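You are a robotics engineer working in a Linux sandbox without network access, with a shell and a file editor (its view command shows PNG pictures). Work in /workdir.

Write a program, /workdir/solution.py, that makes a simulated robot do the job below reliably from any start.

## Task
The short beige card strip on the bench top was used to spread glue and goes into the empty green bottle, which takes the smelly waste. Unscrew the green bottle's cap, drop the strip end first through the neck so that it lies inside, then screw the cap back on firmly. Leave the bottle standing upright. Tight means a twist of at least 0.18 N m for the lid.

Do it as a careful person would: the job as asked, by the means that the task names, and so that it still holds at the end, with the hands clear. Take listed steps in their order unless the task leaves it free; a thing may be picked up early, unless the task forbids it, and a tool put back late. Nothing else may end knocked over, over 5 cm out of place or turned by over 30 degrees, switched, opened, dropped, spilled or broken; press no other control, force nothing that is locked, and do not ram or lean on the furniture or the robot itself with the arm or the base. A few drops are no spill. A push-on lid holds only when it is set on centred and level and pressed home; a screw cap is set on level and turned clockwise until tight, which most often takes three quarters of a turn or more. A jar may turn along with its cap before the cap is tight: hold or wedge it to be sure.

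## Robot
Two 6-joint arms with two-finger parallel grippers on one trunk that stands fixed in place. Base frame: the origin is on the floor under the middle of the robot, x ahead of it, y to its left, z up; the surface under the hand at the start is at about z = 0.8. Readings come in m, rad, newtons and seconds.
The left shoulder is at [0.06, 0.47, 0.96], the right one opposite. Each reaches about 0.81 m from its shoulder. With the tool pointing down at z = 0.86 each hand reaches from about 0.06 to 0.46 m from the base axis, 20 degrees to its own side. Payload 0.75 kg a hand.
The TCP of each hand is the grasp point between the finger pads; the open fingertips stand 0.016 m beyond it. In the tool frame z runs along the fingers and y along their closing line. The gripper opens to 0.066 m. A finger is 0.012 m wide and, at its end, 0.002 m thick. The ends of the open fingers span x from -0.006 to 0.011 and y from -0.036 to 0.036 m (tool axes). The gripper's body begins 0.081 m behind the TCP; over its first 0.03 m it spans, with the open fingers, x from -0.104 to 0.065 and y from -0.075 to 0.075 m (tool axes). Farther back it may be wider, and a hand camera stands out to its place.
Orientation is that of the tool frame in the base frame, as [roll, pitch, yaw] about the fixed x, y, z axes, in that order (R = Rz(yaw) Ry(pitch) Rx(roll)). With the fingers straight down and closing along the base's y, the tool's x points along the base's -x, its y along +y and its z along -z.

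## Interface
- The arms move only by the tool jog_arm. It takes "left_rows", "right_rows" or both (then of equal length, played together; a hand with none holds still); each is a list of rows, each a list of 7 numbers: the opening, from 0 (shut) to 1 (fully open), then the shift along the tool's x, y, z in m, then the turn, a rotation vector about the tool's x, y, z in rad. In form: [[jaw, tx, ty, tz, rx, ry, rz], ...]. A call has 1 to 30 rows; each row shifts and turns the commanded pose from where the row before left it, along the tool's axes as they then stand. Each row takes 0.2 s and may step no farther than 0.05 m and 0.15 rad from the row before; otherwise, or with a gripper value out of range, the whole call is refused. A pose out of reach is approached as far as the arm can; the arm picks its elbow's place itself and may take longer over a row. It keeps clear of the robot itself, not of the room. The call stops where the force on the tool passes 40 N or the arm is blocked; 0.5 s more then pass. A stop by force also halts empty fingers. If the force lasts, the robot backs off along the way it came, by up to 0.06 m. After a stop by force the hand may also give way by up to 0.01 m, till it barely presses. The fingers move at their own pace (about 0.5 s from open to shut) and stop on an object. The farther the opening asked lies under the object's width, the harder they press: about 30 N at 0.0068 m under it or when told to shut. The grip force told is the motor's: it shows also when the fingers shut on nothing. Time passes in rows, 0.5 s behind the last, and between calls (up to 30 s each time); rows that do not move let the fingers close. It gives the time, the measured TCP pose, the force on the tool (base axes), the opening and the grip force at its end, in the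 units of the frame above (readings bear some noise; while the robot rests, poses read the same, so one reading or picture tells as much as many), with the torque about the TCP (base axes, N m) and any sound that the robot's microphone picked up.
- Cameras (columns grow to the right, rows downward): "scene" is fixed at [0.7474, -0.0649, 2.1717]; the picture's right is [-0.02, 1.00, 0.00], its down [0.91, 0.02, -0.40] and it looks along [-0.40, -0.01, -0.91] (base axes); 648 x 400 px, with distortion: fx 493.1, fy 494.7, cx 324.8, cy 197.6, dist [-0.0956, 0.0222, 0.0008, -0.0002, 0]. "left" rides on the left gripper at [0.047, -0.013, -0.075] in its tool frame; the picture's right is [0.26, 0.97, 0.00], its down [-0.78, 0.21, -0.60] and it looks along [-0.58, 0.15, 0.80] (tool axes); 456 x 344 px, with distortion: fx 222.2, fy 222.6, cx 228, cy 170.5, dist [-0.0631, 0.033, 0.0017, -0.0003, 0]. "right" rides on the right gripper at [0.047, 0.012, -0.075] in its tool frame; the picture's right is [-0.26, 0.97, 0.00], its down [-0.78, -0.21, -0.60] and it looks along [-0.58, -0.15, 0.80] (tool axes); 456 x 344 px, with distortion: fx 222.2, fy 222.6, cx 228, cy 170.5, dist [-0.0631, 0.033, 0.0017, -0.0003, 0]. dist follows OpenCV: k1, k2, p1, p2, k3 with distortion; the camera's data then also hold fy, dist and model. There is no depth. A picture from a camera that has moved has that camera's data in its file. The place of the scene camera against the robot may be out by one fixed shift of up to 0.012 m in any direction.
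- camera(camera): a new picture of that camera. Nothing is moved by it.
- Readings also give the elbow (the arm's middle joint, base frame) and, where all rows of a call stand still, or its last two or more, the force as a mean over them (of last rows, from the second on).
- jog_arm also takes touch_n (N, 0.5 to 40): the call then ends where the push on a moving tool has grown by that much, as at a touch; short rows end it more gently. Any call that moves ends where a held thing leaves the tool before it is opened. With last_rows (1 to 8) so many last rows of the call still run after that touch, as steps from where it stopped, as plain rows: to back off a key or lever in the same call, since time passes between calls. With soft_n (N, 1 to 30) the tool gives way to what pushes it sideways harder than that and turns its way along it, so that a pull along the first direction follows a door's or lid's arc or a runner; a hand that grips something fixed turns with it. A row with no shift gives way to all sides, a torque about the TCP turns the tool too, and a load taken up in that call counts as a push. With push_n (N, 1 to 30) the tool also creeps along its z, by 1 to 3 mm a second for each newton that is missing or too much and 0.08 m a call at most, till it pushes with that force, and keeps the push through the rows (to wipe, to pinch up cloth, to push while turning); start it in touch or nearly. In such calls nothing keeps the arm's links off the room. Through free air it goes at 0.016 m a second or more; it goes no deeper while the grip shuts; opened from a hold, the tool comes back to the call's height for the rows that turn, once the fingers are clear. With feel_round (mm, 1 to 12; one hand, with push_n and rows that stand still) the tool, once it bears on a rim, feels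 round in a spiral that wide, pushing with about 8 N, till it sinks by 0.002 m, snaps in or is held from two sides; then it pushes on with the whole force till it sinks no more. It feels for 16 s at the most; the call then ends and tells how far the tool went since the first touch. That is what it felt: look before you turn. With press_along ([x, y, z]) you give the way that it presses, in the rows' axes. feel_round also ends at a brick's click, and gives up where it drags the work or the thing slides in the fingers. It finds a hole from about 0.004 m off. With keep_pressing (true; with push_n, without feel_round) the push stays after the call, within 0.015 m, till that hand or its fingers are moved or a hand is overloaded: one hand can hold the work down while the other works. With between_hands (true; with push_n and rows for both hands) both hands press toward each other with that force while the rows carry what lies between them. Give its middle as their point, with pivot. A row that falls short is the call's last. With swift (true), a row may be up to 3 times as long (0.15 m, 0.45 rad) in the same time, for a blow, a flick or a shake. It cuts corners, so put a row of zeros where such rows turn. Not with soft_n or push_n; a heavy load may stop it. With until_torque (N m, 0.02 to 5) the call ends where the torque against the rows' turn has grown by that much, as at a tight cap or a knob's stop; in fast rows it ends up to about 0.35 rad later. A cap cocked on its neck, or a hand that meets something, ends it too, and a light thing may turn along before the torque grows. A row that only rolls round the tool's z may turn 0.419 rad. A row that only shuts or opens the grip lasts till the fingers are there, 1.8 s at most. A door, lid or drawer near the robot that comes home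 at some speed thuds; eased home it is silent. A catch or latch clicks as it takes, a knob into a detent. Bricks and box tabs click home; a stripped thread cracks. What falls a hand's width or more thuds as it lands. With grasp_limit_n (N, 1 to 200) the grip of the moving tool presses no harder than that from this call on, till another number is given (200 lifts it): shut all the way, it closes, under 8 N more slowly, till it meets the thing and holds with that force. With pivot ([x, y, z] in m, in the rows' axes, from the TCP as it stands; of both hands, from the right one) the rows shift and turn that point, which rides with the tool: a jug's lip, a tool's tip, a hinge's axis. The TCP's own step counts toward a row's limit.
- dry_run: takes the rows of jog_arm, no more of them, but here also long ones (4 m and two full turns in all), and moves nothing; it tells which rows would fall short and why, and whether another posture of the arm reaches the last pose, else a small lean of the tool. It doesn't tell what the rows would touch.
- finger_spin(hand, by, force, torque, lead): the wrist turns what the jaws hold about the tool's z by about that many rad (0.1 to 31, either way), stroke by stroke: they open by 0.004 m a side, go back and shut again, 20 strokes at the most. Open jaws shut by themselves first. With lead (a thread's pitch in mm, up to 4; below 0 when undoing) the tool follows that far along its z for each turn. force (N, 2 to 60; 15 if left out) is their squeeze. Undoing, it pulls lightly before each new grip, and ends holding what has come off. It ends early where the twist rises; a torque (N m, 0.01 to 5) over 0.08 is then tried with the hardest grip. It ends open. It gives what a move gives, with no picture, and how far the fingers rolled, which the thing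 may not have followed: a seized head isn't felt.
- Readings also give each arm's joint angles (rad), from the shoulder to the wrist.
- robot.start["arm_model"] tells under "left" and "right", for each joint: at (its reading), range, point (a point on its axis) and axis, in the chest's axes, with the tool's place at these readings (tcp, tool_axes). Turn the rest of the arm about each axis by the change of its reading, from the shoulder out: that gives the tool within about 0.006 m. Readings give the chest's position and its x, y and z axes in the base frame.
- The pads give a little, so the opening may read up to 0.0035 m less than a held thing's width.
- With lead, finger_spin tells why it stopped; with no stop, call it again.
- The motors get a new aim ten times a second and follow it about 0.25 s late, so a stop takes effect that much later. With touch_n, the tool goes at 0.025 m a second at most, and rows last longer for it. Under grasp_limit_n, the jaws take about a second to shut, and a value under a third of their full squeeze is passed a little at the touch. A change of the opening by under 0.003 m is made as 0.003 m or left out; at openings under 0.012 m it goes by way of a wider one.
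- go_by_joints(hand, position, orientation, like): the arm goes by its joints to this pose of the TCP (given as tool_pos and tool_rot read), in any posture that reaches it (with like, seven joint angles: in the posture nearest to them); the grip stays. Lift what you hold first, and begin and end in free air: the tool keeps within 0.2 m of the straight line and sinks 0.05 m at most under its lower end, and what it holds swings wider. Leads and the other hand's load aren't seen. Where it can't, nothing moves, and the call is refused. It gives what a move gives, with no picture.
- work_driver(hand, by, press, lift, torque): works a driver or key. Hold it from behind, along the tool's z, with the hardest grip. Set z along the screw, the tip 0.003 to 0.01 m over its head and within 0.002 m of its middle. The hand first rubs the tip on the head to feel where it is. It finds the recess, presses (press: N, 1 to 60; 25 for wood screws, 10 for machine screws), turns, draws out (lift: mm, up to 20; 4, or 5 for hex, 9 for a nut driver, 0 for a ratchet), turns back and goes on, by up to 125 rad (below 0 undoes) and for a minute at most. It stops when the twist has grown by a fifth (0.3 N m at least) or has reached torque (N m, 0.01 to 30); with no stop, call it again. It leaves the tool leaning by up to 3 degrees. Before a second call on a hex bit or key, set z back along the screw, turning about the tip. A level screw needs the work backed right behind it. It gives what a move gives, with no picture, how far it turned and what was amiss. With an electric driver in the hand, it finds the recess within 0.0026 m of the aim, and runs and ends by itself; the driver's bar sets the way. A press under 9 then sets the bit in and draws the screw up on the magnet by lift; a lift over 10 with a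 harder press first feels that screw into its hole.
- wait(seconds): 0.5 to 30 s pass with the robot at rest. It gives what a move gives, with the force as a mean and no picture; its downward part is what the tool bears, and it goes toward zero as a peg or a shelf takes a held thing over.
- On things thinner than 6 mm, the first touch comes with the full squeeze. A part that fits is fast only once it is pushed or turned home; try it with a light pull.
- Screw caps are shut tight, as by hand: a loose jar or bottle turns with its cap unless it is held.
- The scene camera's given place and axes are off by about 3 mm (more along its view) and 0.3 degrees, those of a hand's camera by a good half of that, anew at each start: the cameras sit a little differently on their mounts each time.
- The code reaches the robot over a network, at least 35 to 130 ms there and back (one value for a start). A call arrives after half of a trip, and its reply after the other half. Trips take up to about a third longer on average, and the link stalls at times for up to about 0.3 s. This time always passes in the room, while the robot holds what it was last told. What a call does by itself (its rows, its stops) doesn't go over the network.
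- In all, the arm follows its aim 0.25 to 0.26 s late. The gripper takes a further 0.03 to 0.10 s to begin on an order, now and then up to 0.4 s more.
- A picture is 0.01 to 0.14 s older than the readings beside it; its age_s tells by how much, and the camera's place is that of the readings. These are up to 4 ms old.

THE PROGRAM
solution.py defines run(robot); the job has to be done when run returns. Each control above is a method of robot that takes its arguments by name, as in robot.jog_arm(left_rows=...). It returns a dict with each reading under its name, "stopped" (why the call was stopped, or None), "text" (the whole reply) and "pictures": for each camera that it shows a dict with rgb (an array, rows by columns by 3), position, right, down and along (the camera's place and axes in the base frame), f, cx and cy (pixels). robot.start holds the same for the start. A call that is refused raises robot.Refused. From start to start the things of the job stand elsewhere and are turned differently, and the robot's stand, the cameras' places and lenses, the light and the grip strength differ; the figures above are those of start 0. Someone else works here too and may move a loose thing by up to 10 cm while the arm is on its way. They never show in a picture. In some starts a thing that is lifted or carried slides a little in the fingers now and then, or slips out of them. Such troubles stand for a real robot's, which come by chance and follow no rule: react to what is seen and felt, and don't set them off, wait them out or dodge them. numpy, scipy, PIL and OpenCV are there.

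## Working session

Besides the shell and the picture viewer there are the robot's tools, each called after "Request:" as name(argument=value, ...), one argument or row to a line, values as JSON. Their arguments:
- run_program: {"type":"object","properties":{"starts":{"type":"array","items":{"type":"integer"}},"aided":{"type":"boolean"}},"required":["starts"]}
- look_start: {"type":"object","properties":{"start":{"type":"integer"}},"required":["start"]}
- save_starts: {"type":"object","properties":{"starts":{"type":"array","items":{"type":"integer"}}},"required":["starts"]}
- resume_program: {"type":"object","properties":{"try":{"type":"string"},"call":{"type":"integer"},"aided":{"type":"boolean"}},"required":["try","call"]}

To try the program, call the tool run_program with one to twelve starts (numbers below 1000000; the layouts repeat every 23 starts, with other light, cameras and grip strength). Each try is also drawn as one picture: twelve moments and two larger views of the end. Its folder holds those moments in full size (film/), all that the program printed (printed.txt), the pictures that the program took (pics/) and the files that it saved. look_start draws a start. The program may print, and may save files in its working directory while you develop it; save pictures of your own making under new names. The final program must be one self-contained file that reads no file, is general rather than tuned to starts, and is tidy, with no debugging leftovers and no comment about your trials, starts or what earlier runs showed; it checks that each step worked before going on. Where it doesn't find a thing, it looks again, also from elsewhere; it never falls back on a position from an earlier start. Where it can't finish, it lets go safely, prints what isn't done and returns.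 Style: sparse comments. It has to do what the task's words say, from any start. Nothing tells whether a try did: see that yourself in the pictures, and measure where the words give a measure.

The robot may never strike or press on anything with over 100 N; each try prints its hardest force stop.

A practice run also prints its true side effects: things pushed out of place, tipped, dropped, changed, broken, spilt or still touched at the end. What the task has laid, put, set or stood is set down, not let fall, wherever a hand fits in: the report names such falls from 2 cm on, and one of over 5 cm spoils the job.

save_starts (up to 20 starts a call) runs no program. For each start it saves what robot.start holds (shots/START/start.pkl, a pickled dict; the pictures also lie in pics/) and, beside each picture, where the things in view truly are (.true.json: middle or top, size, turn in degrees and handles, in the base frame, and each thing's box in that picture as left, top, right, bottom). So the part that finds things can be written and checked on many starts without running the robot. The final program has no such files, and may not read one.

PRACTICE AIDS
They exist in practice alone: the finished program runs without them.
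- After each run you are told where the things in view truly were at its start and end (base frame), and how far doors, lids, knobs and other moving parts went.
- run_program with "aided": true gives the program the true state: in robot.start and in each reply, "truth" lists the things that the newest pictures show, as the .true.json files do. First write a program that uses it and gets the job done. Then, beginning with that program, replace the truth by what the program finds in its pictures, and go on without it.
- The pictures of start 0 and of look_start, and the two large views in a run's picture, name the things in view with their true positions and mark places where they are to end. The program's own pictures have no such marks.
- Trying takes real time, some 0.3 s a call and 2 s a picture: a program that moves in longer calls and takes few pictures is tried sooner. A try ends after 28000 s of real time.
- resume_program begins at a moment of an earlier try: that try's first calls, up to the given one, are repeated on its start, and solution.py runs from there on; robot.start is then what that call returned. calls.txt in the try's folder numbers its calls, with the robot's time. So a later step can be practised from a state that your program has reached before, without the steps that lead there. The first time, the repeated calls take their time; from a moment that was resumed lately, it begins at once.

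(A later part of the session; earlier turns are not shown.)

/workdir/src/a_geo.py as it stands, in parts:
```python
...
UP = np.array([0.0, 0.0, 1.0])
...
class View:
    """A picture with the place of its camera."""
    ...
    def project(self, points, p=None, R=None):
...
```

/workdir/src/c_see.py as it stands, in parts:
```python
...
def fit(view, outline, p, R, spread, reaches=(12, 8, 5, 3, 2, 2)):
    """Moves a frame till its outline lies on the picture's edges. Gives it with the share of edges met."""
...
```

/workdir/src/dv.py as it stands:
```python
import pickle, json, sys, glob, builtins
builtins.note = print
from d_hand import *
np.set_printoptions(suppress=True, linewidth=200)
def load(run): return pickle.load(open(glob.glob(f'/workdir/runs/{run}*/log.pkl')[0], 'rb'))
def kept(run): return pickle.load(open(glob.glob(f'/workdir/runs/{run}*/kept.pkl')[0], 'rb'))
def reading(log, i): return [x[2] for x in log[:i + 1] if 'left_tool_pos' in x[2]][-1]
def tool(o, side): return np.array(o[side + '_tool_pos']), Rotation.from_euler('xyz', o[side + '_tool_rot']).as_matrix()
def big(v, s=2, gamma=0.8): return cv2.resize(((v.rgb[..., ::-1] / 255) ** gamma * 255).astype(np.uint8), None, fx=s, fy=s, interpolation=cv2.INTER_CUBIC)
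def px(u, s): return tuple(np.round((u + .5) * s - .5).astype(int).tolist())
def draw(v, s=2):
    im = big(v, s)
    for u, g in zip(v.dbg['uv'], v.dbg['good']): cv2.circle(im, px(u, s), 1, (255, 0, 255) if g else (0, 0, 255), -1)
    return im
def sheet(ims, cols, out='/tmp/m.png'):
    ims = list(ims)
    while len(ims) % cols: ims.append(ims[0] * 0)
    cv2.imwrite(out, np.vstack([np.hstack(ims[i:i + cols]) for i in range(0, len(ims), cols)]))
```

```bash
cd /workdir && cut -c1-200 runs/015_start3/out.txt
```

```text
===== survey
  l t4 [0.2694 0.4488 1.1286] err [-0.6 -1.2 -1.4] [0.  0.3 0.3] F [ 9.8 -2.4  8.9] gap 0.066 q [-0.1 -0.5  1.8  0.   1.8 -0.1]
  r t5 [ 0.2711 -0.4522  1.1303] err [ 1.1 -2.2  0.3] [ 0.   0.1 -0. ] F [10.  -0.5 10.3] gap 0.066 q [ 0.1 -0.5  1.8  0.   1.8  0.1]
  #3 pic scene tle [0.312, 0.097, 0.901] -169 0 rip [0.301, 0.003, 0.801] -118 0 lid [0.312, 0.097, 0.998] -169 0
scene bottle [0.3083 0.0993 0.8   ] 1.0
  #4 pic scene tle [0.312, 0.097, 0.901] -169 0 rip [0.301, 0.003, 0.801] -118 0 lid [0.312, 0.097, 0.998] -169 0
scene strip [(np.float64(0.0), array([0.2939, 0.0021, 0.8   ]), 62), (np.float64(12.2), array([ 0.5897, -0.3643,  0.8   ]), 90)]
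===== unscrew
plan 0.2 ('right', array([0.47, 0.88, 0.  ]), np.float64(0.15), 0.52) [0.308 0.099 0.8  ] [0.308 0.099 0.8  ]
  r grip 0.066 0.066 0.0 [ 0.2708 -0.4521  1.1298]
  r t13 [ 0.2131 -0.1227  1.0355] err [ 0.7 -2.  -4.5] [-0.5  0.2  0. ] F [ -5.3 -13.5  -5.6] gap 0.066 q [ 1.2  0.   1.6 -0.   1.4 -0. ]
  #7 pic right tle [0.312, 0.097, 0.901] -169 0 rip [0.301, 0.003, 0.801] -118 0 lid [0.312, 0.097, 0.998] -169 0
right level innov [-8.6  1.8 -0.2] [2.  0.1 3. ] chi 2 [ 0.7 -0.1 -0.1  1.2 -1.6 -2.4] [-5.5 -2.4 -0.4]
bottle [0.3006 0.0873 0.8   ] 1.0 [0.3099 0.1054 0.797 ] [0.3093 0.1046 1.    ] [ 0.2 -0.2 -0. ] [np.float64(0.99), np.float64(0.98)]
  r t17 [ 0.2468 -0.0397  1.0036] err [0.8 2.1 3.6] [-0.1  0.1  0. ] F [0.4 3.4 7.5] gap 0.066 q [ 1.1  0.1  1.7 -0.   0.9  0. ]
  #9 pic right tle [0.312, 0.097, 0.901] -169 0 rip [0.301, 0.003, 0.801] -118 0 lid [0.312, 0.097, 0.998] -169 0
right level innov [ 0.8 -2.2 -0.1] [ 0.  -0.2  0.1] chi 2 [ 0.3 -0.1  0.   1.2 -1.7 -2.9] [-7.9 -2.3  0.4]
bottle [0.3059 0.0979 0.8   ] 1.0 [0.3083 0.1034 0.7987] [0.3086 0.103  1.0017] [0.1 0.1 0. ] [np.float64(0.99), np.float64(0.98)]
  r t22 [0.2662 0.0043 0.8953] err [1.5 2.  0.3] [-0.1  0.2 -0.2] F [2.8 5.1 5.4] gap 0.066 q [ 1.1  0.5  2.2 -0.  -0.9  0.1]
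  #11 pic right tle [0.312, 0.097, 0.901] -169 0 rip [0.301, 0.003, 0.801] -118 0 lid [0.312, 0.097, 0.998] -169 0
bottle [0.3059 0.0996 0.8   ] 0.92 [0.3068 0.1038 0.8068] [0.3091 0.1054 1.0098] [-0.5  0.7  0. ] [np.float64(0.8), np.float64(0.8)]
  r t24 [0.2748 0.0346 0.8939] err [-3.4 -1.1 -1.1] [ 0.1 -0.2  0.2] F [ -4.2 -12.7   5. ] gap 0.066 q [ 1.1  0.6  2.1 -0.  -0.9  0.1]
  r t25 [0.2781 0.0361 0.8934] err [-0.1  0.4 -1.6] [-0.2 -0.1  0.1] F [ -5.2 -10.7   5. ] gap 0.066 q [ 1.1  0.6  2.1 -0.  -0.9  0.1]
  #14 pic right tle [0.312, 0.097, 0.901] -169 0 rip [0.301, 0.003, 0.801] -118 0 lid [0.312, 0.097, 0.998] -169 0
bottle [0.3067 0.0991 0.8   ] 0.9 [0.3068 0.1027 0.8072] [0.3084 0.1043 1.0102] [-0.4  0.4  0. ] [np.float64(0.77), np.float64(0.77)]
  r t26 [0.289  0.057  0.8928] err [ 1.2 -0.5 -2.2] [-0.3  0.4 -0.2] F [ -6.3 -13.7   4.9] gap 0.066 q [ 1.1  0.6  2.  -0.  -0.8  0.1]
  r t27 [0.2897 0.0574 0.8947] err [ 2.  -0.1 -0.3] [ 0.  -0.1 -0.3] F [-0.6 -2.  -6.7] gap 0.066 q [ 1.1  0.6  2.  -0.  -0.8  0.1]
  r t28 [0.288  0.0583 0.8972] err [0.3 0.7 2.2] [ 0.4 -0.3  0. ] F [ 5.5 11.9 -9.8] gap 0.066 q [ 1.1  0.6  2.  -0.  -0.8  0.1]
  #18 pic right tle [0.312, 0.097, 0.901] -169 0 rip [0.301, 0.003, 0.801] -118 0 lid [0.312, 0.097, 0.998] -169 0
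bottle [0.3048 0.0976 0.8   ] 0.84 [0.3023 0.0961 0.8043] [0.3069 0.1013 1.0072] [-1.5  1.3  0. ] [np.float64(0.87), np.float64(0.87)]
  r t31 [0.3037 0.1005 0.8927] err [-1.9 -0.8 -2.3] [-0.1  0.2  0.4] F [ -6.8 -16.5   5.2] gap 0.066 q [ 1.1  0.7  1.8 -0.1 -0.7  0.1]
  r grip 0 0.0555 32.9 [0.304  0.1008 0.8927]
  l grip 0.05 0.0501 0.0 [0.2682 0.449  1.1287]
  l t38 [0.2509 0.1831 1.0896] err [ 1.4  1.  -0.4] [-0.   0.2 -0. ] F [-7.5 10.4 -7.6] gap 0.0501 q [-1.  -0.   1.5 -0.   1.7  0. ]
  #23 pic left tle [0.312, 0.098, 0.902] -169 0 rip [0.301, 0.003, 0.801] -118 0 lid [0.312, 0.098, 0.999] -169 0
left level innov [-4.4 -0.  -2.1] [ 0.2 -0.5  0. ] chi 0 [-0.3  0.   0.   0.5 -0.2 -0.3] [-3.8  0.8 -1.5]
bottle [0.3147 0.0833 0.8   ] 0.99 [0.3078 0.0945 0.7964] [0.3068 0.0944 0.9994] [ 0.  -0.3  0. ] [np.float64(0.88), np.float64(0.89)]
  l t45 [0.3078 0.0947 1.0592] err [ 0.4  0.2 -0.8] [0.3 0.3 0. ] F [-11.3  14.2  -6.8] gap 0.0501 q [-1.   0.3  1.1 -0.   1.7  2.8]
  #25 pic left tle [0.312, 0.099, 0.902] -169 0 rip [0.301, 0.003, 0.801] -118 0 lid [0.312, 0.099, 0.999] -169 0
left level innov [-1.7 -1.   0.2] [ 0.2  0.8 -0. ] chi 8 [-1.3 -0.   0.   0.3  0.1 -1.3] [ 1.3  4.  -1.5]
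bottle [0.3052 0.097  0.8   ] 1.0 [0.3036 0.1015 0.7983] [0.3049 0.097  1.0012] [1.3 0.4 0. ] [np.float64(0.87), np.float64(0.88)]
  l t48 [0.3056 0.0966 1.0315] err [ 0.7 -0.3  0.2] [ 0.2 -0.1  0.1] F [ 11.8 -18.6   5. ] gap 0.0501 q [-1.   0.3  1.2 -0.   1.6  2.8]
  #27 pic left tle [0.312, 0.099, 0.902] -169 0 rip [0.301, 0.003, 0.801] -118 0 lid [0.312, 0.099, 0.999] -169 0
bottle [0.3048 0.0976 0.8   ] 1.0 [0.3045 0.1002 0.7983] [0.3045 0.0974 1.0013] [0.8 0.  0. ] [np.float64(0.82), np.float64(0.84)]
  l t49 [0.3049 0.0972 1.0079] err [ 0.4 -0.2  0.6] [ 0.2 -0.2  0.1] F [ 11.8 -17.6   4.9] gap 0.0501 q [-1.   0.3  1.3 -0.   1.5  2.8]
  #29 pic left tle [0.312, 0.099, 0.902] -169 0 rip [0.301, 0.003, 0.801] -118 0 lid [0.312, 0.099, 0.999] -169 0
  l grip 0 0.0309 32.9 [0.3042 0.097  1.008 ]
  l roll t55 [0.3035 0.0977 1.0117] -2.79 F [ 1.8 -0.4 -5.1] [-0.33 -0.07 -0.01] gap 0.0309
  l t58 [0.3043 0.0978 1.0325] err [0.7 0.1 2.8] [-0.1 -0.1  0.4] F [-0.5  0.7 -7.1] gap 0.0309 q [-1.   0.3  1.3 -0.   1.6 -2.8]
lift [0.0007137  0.00007645 0.02079843] [ 0.00003709 -0.00002091 -0.00000424] 0.0309
  #33 pic left tle [0.312, 0.099, 0.902] -169 0 rip [0.301, 0.003, 0.801] -118 0 lid [0.312, 0.1, 1.023] 153 1
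cap [-0.0004 -0.0006  0.0042] [-0.03   0.001 -1.   ] 0.89
  l t65 [0.3631 0.4008 0.9054] err [-1.9  0.8 -7.6] [2.  1.2 0.2] F [14.7 -4.3 -2.3] gap 0.0309 q [-0.2 -0.   2.1  0.   1.1 -0.3]
  l t67 [0.3669 0.4002 0.8337] err [1.9 0.2 0.7] [-0.  -0.4 -0.1] F [2.2 0.3 6.9] gap 0.0309 q [-0.2  0.2  2.2  0.   0.8 -0.3]
  r grip 0.066 0.0657 0.0 [0.304  0.1026 0.891 ]
  r t77 [ 0.2623 -0.4592  1.1322] err [-7.7 -9.2  2.2] [ 2.2 -1.3 -0.3] F [ 0.8  1.7 -9.9] gap 0.0657 q [ 0.  -0.5  1.8  0.   1.8  0.1]
===== drop_strip
  #40 pic scene tle [0.311, 0.099, 0.901] -169 0 rip [0.301, 0.003, 0.801] -118 0 lid [0.366, 0.404, 0.823] 48 2
scene strip [(np.float64(0.0), array([0.2939, 0.0022, 0.8   ]), 62), (np.float64(13.1), array([ 0.5897, -0.3643,  0.8   ]), 90)]
plan 0.4 ('right', array([0.47, 0.88, 0.  ]), np.float64(0.15), 0.52) [0.305 0.099 0.8  ] [0.305 0.099 0.8  ]
  r grip 0.04 0.0396 0.1 [ 0.262  -0.4602  1.1333]
  r t84 [ 0.2225 -0.1553  1.0453] err [ 4.  -5.1 -4.7] [-0.8  0.5 -0. ] F [ -6.3 -12.9  -7.1] gap 0.0396 q [ 1.1 -0.1  1.7 -0.   1.5  0. ]
  #43 pic right tle [0.311, 0.099, 0.901] -169 0 rip [0.301, 0.003, 0.801] -118 0 lid [0.365, 0.404, 0.822] 48 3
right level innov [0.3 1.1 1.2] [-0.   0.3  0. ] chi 2 [ 0.2 -0.   0.   1.3 -1.7 -3. ] [-8.3 -1.7  1.1]
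strip [(np.float64(0.0), array([0.2943, 0.0021, 0.8   ]), 63)]
  r t88 [ 0.2829 -0.0218  0.9161] err [0.  3.7 2.5] [0.1 0.1 0. ] F [1.  2.7 6.5] gap 0.0396 q [ 1.1  0.3  1.8  0.2  0.6 -0.3]
  #45 pic right tle [0.311, 0.099, 0.901] -169 0 rip [0.301, 0.003, 0.801] -118 0 lid [0.365, 0.404, 0.822] 48 3
right level innov [-0.4 -1.1 -1.2] [ 0.1 -0.3  0.1] chi 1 [ 0.1  0.1  0.1  1.3 -1.9 -3.1] [-8.9 -2.1  1.7]
strip [(np.float64(0.4), array([0.2944, 0.0029, 0.8   ]), 63)]
  r t90 [ 0.2858 -0.0204  0.8543] err [ 1.3 -0.4 -0.7] [-0.  -0.3 -0.2] F [2.4 4.3 6.4] gap 0.0396 q [ 1.1  0.4  1.8  0.2  0.4 -0.3]
  #47 pic right tle [0.311, 0.099, 0.901] -169 0 rip [0.301, 0.003, 0.801] -118 0 lid [0.365, 0.404, 0.822] 48 3
strip [(np.float64(0.0), array([0.2942, 0.0025, 0.8   ]), 63)]
  r t92 [ 0.2861 -0.012   0.828 ] err [-1.4 -0.9 -1.6] [-0.2  0.5  0.1] F [ -7.5 -13.7   3.7] gap 0.0396 q [ 1.1  0.5  1.8  0.3  0.4 -0.4]
  r t93 [ 0.2897 -0.0089  0.8315] err [2.1 2.1 1.9] [ 0.5 -0.5  0.1] F [ 1.  -1.8 -7.7] gap 0.0396 q [ 1.1  0.5  1.8  0.2  0.4 -0.4]
  r t94 [ 0.2866 -0.0114  0.8297] err [-0.9 -0.4  0.1] [-0.2  0.1  0. ] F [ 6.3 10.1 -7.4] gap 0.0396 q [ 1.1  0.5  1.8  0.2  0.4 -0.4]
  r t96 [ 0.287  -0.0099  0.8192] err [-0.5  1.2  3.6] [ 0.6 -0.1  0.1] F [ 1.   0.5 13.2] gap 0.0396 q [ 1.1  0.5  1.8  0.3  0.4 -0.4]
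  nudge [-0.    -0.    -0.003] [ 0.2872 -0.01    0.8192] [ 1.4 -0.5 16.6]
  nudge [0.     0.     0.0066] [ 0.287  -0.0102  0.8192] [-3.3 -4.6  4.9]
  #54 pic right tle [0.311, 0.099, 0.901] -169 0 rip [0.301, 0.003, 0.801] -118 0 lid [0.365, 0.404, 0.822] 48 3
  r grip 0 0.0177 3.6 [ 0.2865 -0.0107  0.8192]
  #56 pic right tle [0.311, 0.099, 0.901] -169 0 rip [0.299, 0.005, 0.802] -109 1 lid [0.365, 0.404, 0.821] 48 3
  r t105 [ 0.2865 -0.0117  0.8378] err [-0.  -1.1 -1.5] [-0.3 -0.1  0.2] F [-1.4 -2.2 -9.6] gap 0.0177 q [ 1.1  0.5  1.8  0.2  0.4 -0.4]
  #59 pic right tle [0.311, 0.099, 0.901] -169 0 rip [0.299, 0.008, 0.9] -108 1 lid [0.365, 0.404, 0.821] 48 3
  r t114 [0.2233 0.003  1.0748] err [0.9 0.5 1.8] [ 0.1  0.1 -0.2] F [ 2.1 14.7  1.6] gap 0.0177 q [ 1.4  0.   1.9 -1.1  0.6 -1.8]
  #61 pic right tle [0.311, 0.099, 0.901] -169 0 rip [0.243, 0.015, 1.057] -70 90 lid [0.365, 0.404, 0.821] 48 3
right level innov [-0.2 -2.5 -3. ] [-0.1 -0.3 -0.3] chi 8 [-0.  -0.   0.1  1.3 -1.7 -3.3] [-10.1  -1.7   0.3]
bottle [0.3292 0.1313 0.8   ] 0.43 [0.3059 0.1026 0.7969] [0.3065 0.1032 0.9999] [-0.2  0.2 -0. ] [np.float64(0.17), np.float64(0.6)]
  #62 pic right tle [0.311, 0.099, 0.901] -169 0 rip [0.242, 0.015, 1.057] -67 90 lid [0.365, 0.404, 0.821] 48 3
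  r t117 [0.2568 0.0443 1.049 ] err [ 0.  -0.6 -3. ] [-0.2  0.1 -0.3] F [ -7.  -15.9  -2.4] gap 0.0177 q [ 1.3  0.2  1.7 -1.1  0.5 -1.8]
  #64 pic right tle [0.311, 0.099, 0.901] -169 0 rip [0.275, 0.057, 1.032] 2 90 lid [0.365, 0.404, 0.821] 48 3
bottle [0.3222 0.1276 0.8   ] 0.2 [0.3069 0.1133 0.8014] [0.3101 0.1122 1.0044] [ 0.3  0.9 -0. ] [np.float64(0.48), np.float64(0.43)]
  r t118 [0.2978 0.0986 1.0533] err [-1.5 -1.  -1.2] [-0.1  0.2  0.1] F [ -4.7 -19.9  -4.4] gap 0.0177 q [ 1.3  0.4  1.4 -0.8  0.5 -2.1]
  r t119 [0.2997 0.0997 1.0554] err [0.4 0.1 1. ] [-0.1 -0.1  0.2] F [ -6.2 -18.6  -4. ] gap 0.0177 q [ 1.3  0.4  1.4 -0.8  0.5 -2.1]
  #67 pic right tle [0.311, 0.099, 0.901] -169 0 rip [0.319, 0.113, 1.039] -96 90 lid [0.365, 0.404, 0.821] 48 3
bottle [0.2986 0.1041 0.8   ] 0.07 [0.302  0.1011 0.8   ] [0.3041 0.0998 1.003 ] [ 0.4  0.6 -0. ] [np.float64(0.92), 0.0]
  r t123 [0.3005 0.1013 1.0257] err [1.1 1.7 2.9] [ 0.1 -0.2 -0.2] F [1.  4.5 6.8] gap 0.0177 q [ 1.3  0.4  1.4 -1.   0.5 -2. ]
  #69 pic right tle [0.311, 0.099, 0.901] -169 0 rip [0.32, 0.114, 1.009] -122 90 lid [0.365, 0.404, 0.821] 48 3
SOUND heard: thud
  r grip 0.04 0.0396 0.0 [0.3005 0.1013 1.0255]
  #71 pic right tle [0.311, 0.099, 0.901] -169 0 rip [0.325, 0.232, 0.801] 84 180 lid [0.365, 0.404, 0.821] 48 3
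  r grip 0.066 0.0657 0.1 [0.3004 0.1013 1.0253]
  #74 pic right tle [0.311, 0.099, 0.901] -169 0 rip [0.325, 0.232, 0.801] 84 180 lid [0.365, 0.404, 0.821] 48 3
===== screw_on
plan 0.0 None [0.303 0.1   0.8  ] [0.303 0.1   0.8  ]
  r grip 0.066 0.0657 0.0 [0.2871 0.0891 1.0585]
  r t138 [ 0.2082 -0.1184  1.0454] err [-0.8  1.9  5.4] [ 0.8 -0.2 -0.4] F [ 6.9 16.2  4.9] gap 0.0657 q [ 1.1  0.   1.6 -0.   1.4  0. ]
  #78 pic right tle [0.311, 0.099, 0.901] -169 0 rip [0.325, 0.232, 0.801] 84 180 lid [0.365, 0.404, 0.821] 49 3
right level innov [-0.   0.8  0.7] [ 0.1 -0.1 -0.1] chi 1 [-0.1 -0.   0.1  1.3 -1.8 -3.3] [-10.5  -1.5   0.6]
bottle [0.299  0.0884 0.8   ] 1.0 [0.3082 0.1072 0.7961] [0.3073 0.1049 0.9991] [ 0.6 -0.2  0. ] [np.float64(0.98), np.float64(0.99)]
  r t142 [ 0.2451 -0.0421  0.9976] err [ 0.4 -1.2 -2.4] [-0.3  0.3 -0. ] F [1.3 3.7 7.4] gap 0.0657 q [ 1.1  0.1  1.7 -0.   0.8  0. ]
  #80 pic right tle [0.311, 0.099, 0.901] -169 0 rip [0.325, 0.232, 0.801] 84 180 lid [0.365, 0.404, 0.821] 49 3
right level innov [ 0.2 -0.7  0.3] [ 0.1 -0.   0.1] chi 0 [-0.1 -0.   0.1  1.3 -1.8 -3.4] [-10.5  -1.6   0.7]
bottle [0.3009 0.0919 0.8   ] 1.0 [0.3083 0.1064 0.7981] [0.3077 0.1053 1.0011] [ 0.3 -0.2 -0. ] [np.float64(0.98), np.float64(0.99)]
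  r t147 [0.2668 0.006  0.8947] err [ 2.2  1.1 -0.3] [ 0.1 -0.2 -0.2] F [3.1 4.8 5.7] gap 0.0657 q [ 1.1  0.5  2.2 -0.1 -0.9  0.1]
  #82 pic right tle [0.311, 0.099, 0.901] -169 0 rip [0.325, 0.232, 0.801] 84 180 lid [0.365, 0.404, 0.82] 49 3
bottle [0.3085 0.105  0.8   ] 0.91 [0.3087 0.1053 0.8069] [0.3086 0.1052 1.0099] [ 0. -0.  0.] [np.float64(0.68), np.float64(0.67)]
  r t148 [0.2758 0.0359 0.8945] err [-3.1 -0.5 -0.5] [-0.4  0.2  0.4] F [ -5.  -13.5   6.2] gap 0.0657 q [ 1.1  0.6  2.1 -0.1 -0.9  0.1]
  r t150 [0.2795 0.0367 0.8944] err [ 0.6  0.3 -0.6] [-0.1  0.1 -0.1] F [ -5.2 -10.6   7.5] gap 0.0657 q [ 1.1  0.6  2.1 -0.1 -0.9  0.1]
  #85 pic right tle [0.311, 0.099, 0.901] -169 0 rip [0.325, 0.232, 0.801] 84 180 lid [0.365, 0.404, 0.82] 49 3
bottle [0.308  0.1011 0.8   ] 0.89 [0.3083 0.1038 0.8073] [0.3077 0.104  1.0103] [-0.  -0.1  0. ] [np.float64(0.55), np.float64(0.54)]
  r t151 [0.2881 0.058  0.8937] err [-0.1  0.  -1.3] [ 0.2 -0.2 -0.2] F [ -5.1 -14.1   5.3] gap 0.0657 q [ 1.1  0.6  2.  -0.  -0.8  0.1]
  #87 pic right tle [0.311, 0.099, 0.901] -169 0 rip [0.325, 0.232, 0.801] 84 180 lid [0.365, 0.404, 0.82] 49 3
bottle [0.3074 0.1014 0.8   ] 0.87 [0.3024 0.0962 0.8042] [0.3109 0.1049 1.0069] [-2.4  2.4 -0. ] [np.float64(0.65), np.float64(0.54)]
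  r t153 [0.3057 0.1025 0.8955] err [-1.9 -0.5  0.5] [-0.2 -0.1  0.5] F [ -6.8 -15.1   5.3] gap 0.0657 q [ 1.1  0.7  1.7 -0.1 -0.7  0.1]
  r grip 0 0.0552 33.1 [0.3061 0.1032 0.8953]
  #90 pic left tle [0.312, 0.1, 0.902] -169 0 rip [0.325, 0.232, 0.801] 84 180 lid [0.365, 0.404, 0.82] 49 3
cap [-0.0008 -0.0015  0.005 ] [-0.009  0.001 -1.   ] 0.98
  l t159 [0.2518 0.1872 1.0938] err [0.9 3.7 3.8] [-0.5 -0.6  0.1] F [ 1.4 -2.4 -6.5] gap 0.0309 q [-1.  -0.1  1.5 -0.   1.7  0. ]
  #92 pic left tle [0.312, 0.1, 0.902] -169 0 rip [0.325, 0.232, 0.801] 84 180 lid [0.259, 0.187, 1.084] -8 1
left level innov [ 0.5 -0.1 -0.6] [-0.1 -0.4  0.1] chi 2 [-1.6 -0.   0.   0.4 -0.  -1.6] [ 2.3  4.9 -1.6]
bottle [0.3172 0.1326 0.8   ] 0.98 [0.3106 0.0889 0.7998] [0.3104 0.0878 1.0028] [ 0.3 -0.  -0. ] [np.float64(0.16), np.float64(0.18)]
SETBACK the bottle is not where it was
```

View /workdir/runs/015_start3/film.png

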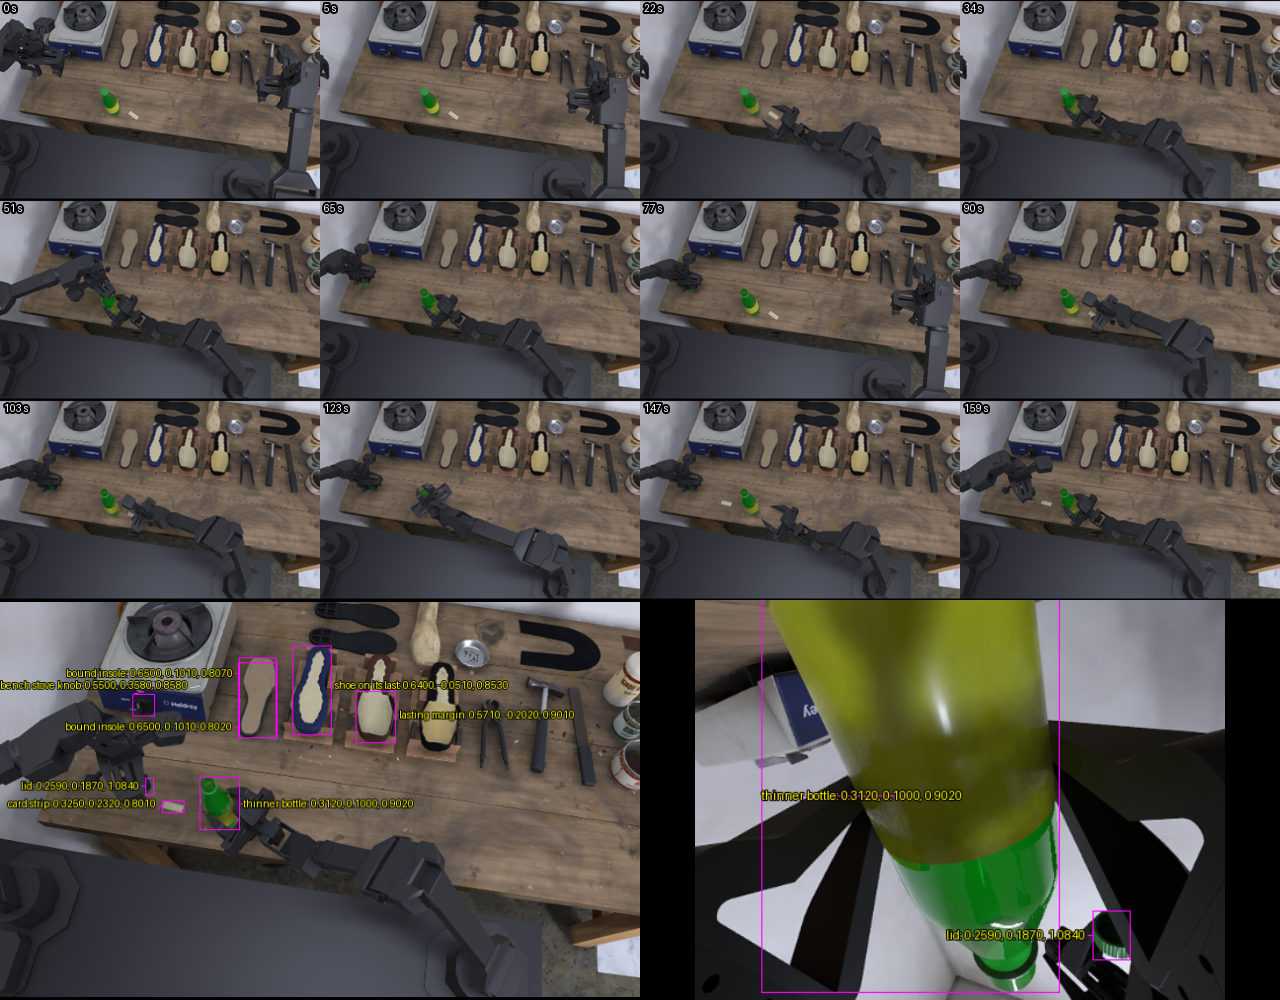

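```bash
cd /workdir && cat >> src/dv.py <<'E'
def views(run, tag):
    log = load(run)
    for t, i, k in kept(run):
        if t != tag: continue
        v = View(list(log[i][2]['pictures'].values())[0]); v.p, v.R, v.hidden = k['p'], k['R'], k['hidden']
        yield i, v, k
def label(im, text):
    cv2.putText(im, text, (5, 20), 0, 0.6, (0, 255, 255), 2); return im
E
cat > /tmp/t6.py <<'E'
import sys; sys.path.insert(0,'/workdir/src')
from dv import *
ims=[]
for i,v,k in views(sys.argv[1],'bottle'):
    if i not in map(int,sys.argv[2:]): continue
    p,R,q=fit(v,bottle_outline if k['capped'] else open_bottle_outline,k['foot'],k['axes'],[1e-5]*5,(2,))
    ims.append(label(draw(v,2) if hasattr(v,'dbg') else big(v),str(i)))
sheet(ims,2)
E
python3 /tmp/t6.py 015 61 64 67 92
```

```text
(no output)
```

View /tmp/m.png

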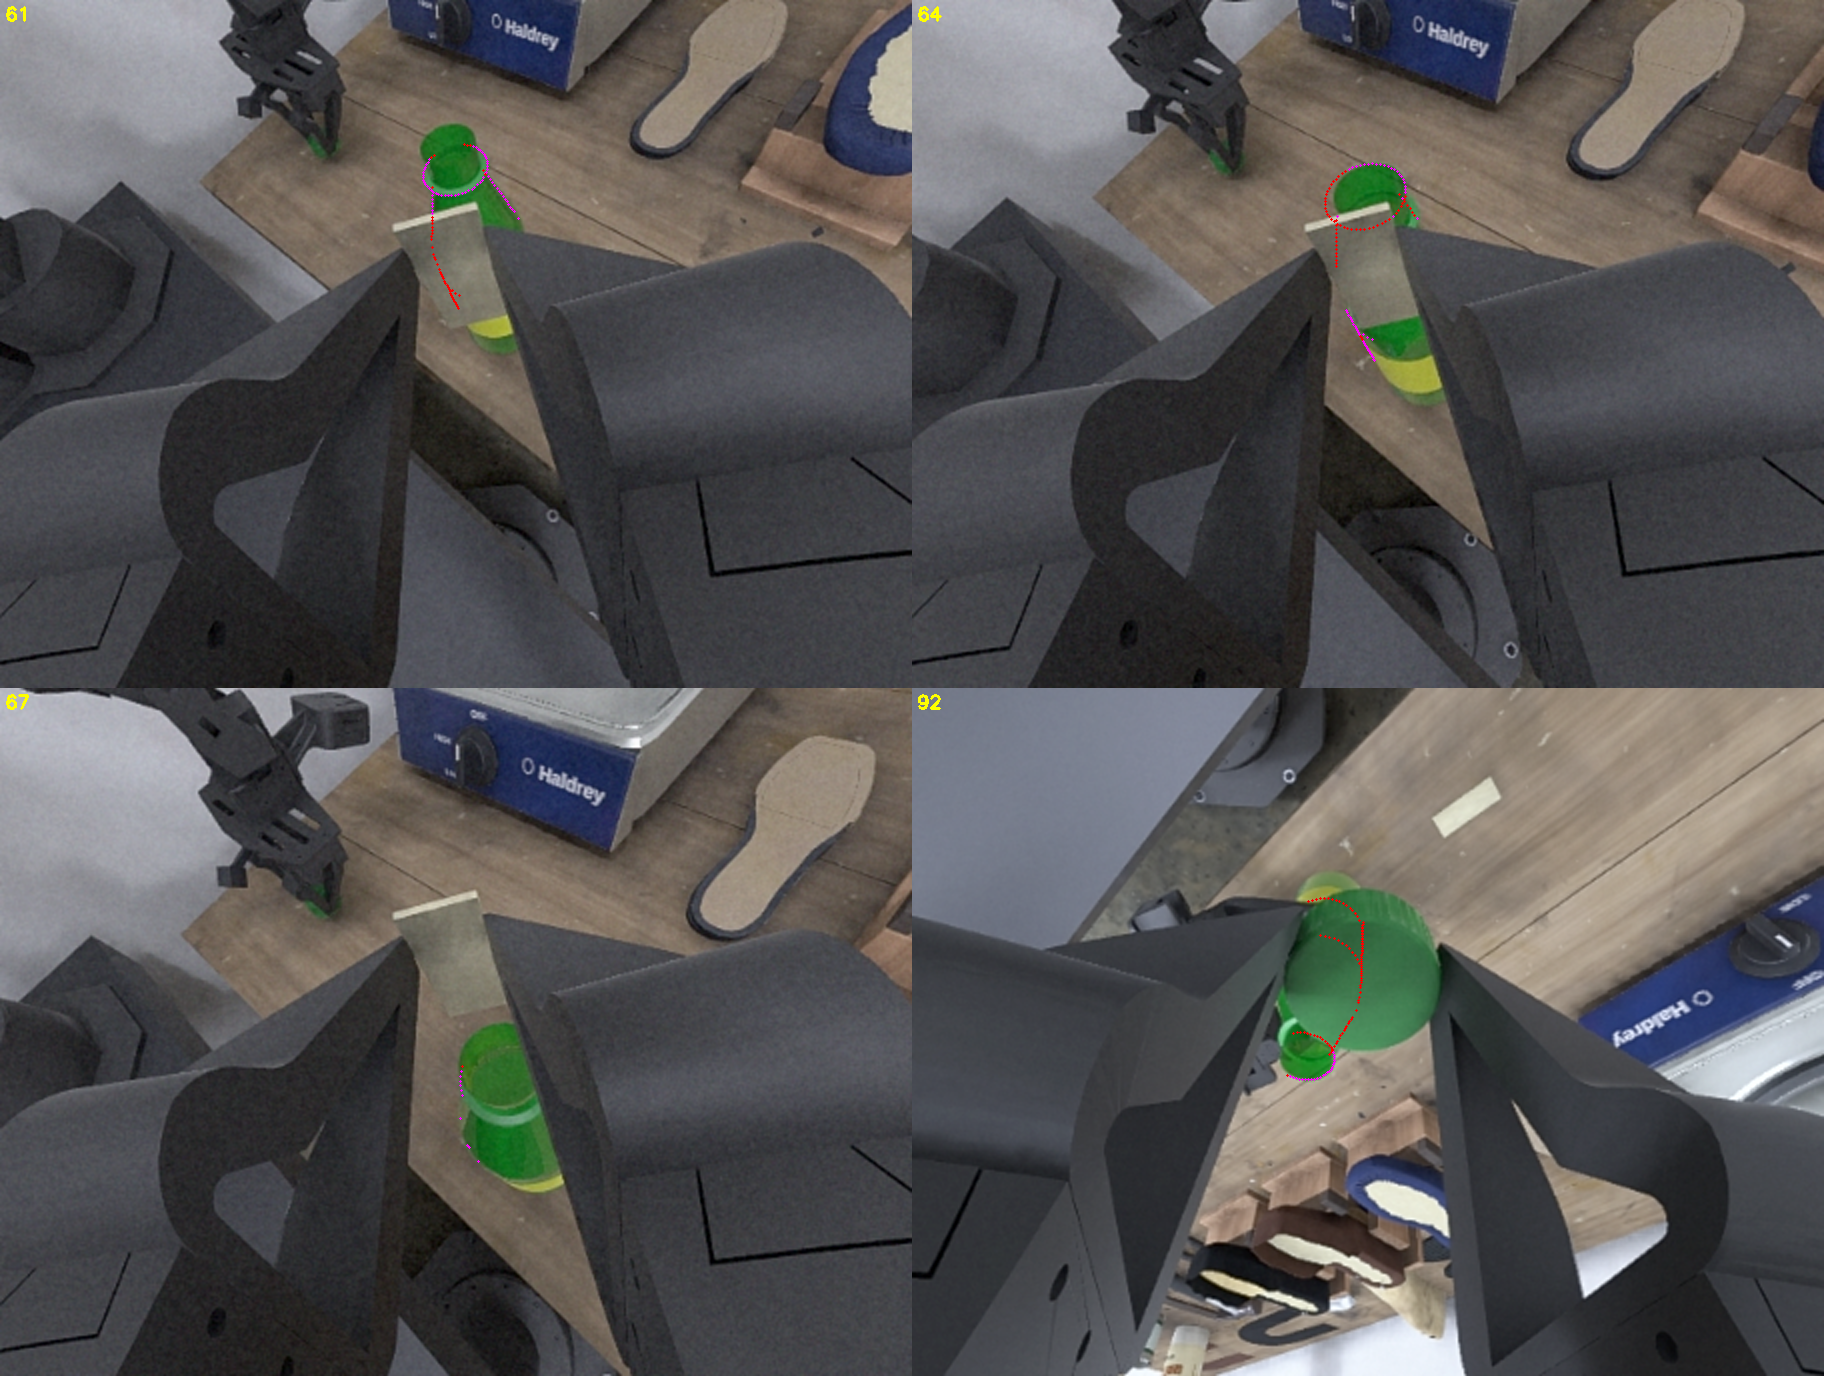

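```bash
cd /workdir && cat > /tmp/t7.py <<'E'
import sys; sys.path.insert(0,'/workdir/src')
from dv import *
ims=[]
log=load('015')
for i,c in ((61,(227,90)),(67,(252,195)),(71,(260,215)),(74,None),(78,None),(80,None),(82,None),(85,None)):
    v=View(list(log[i][2]['pictures'].values())[0])
    if c is None:
        ks=[(w,k) for j,w,k in views('015','bottle') if j==i]
        if ks: c=ks[0][0].project(ks[0][1]['foot']+0.19*UP).astype(int)
        else: c=(245,190)
    im=cv2.copyMakeBorder(big(v,6),300,300,300,300,0)
    ims.append(label(im[c[1]*6+70:c[1]*6+530,c[0]*6+70:c[0]*6+530].copy(),str(i)))
sheet(ims,4)
E
python3 /tmp/t7.py
```

```text
(no output)
```

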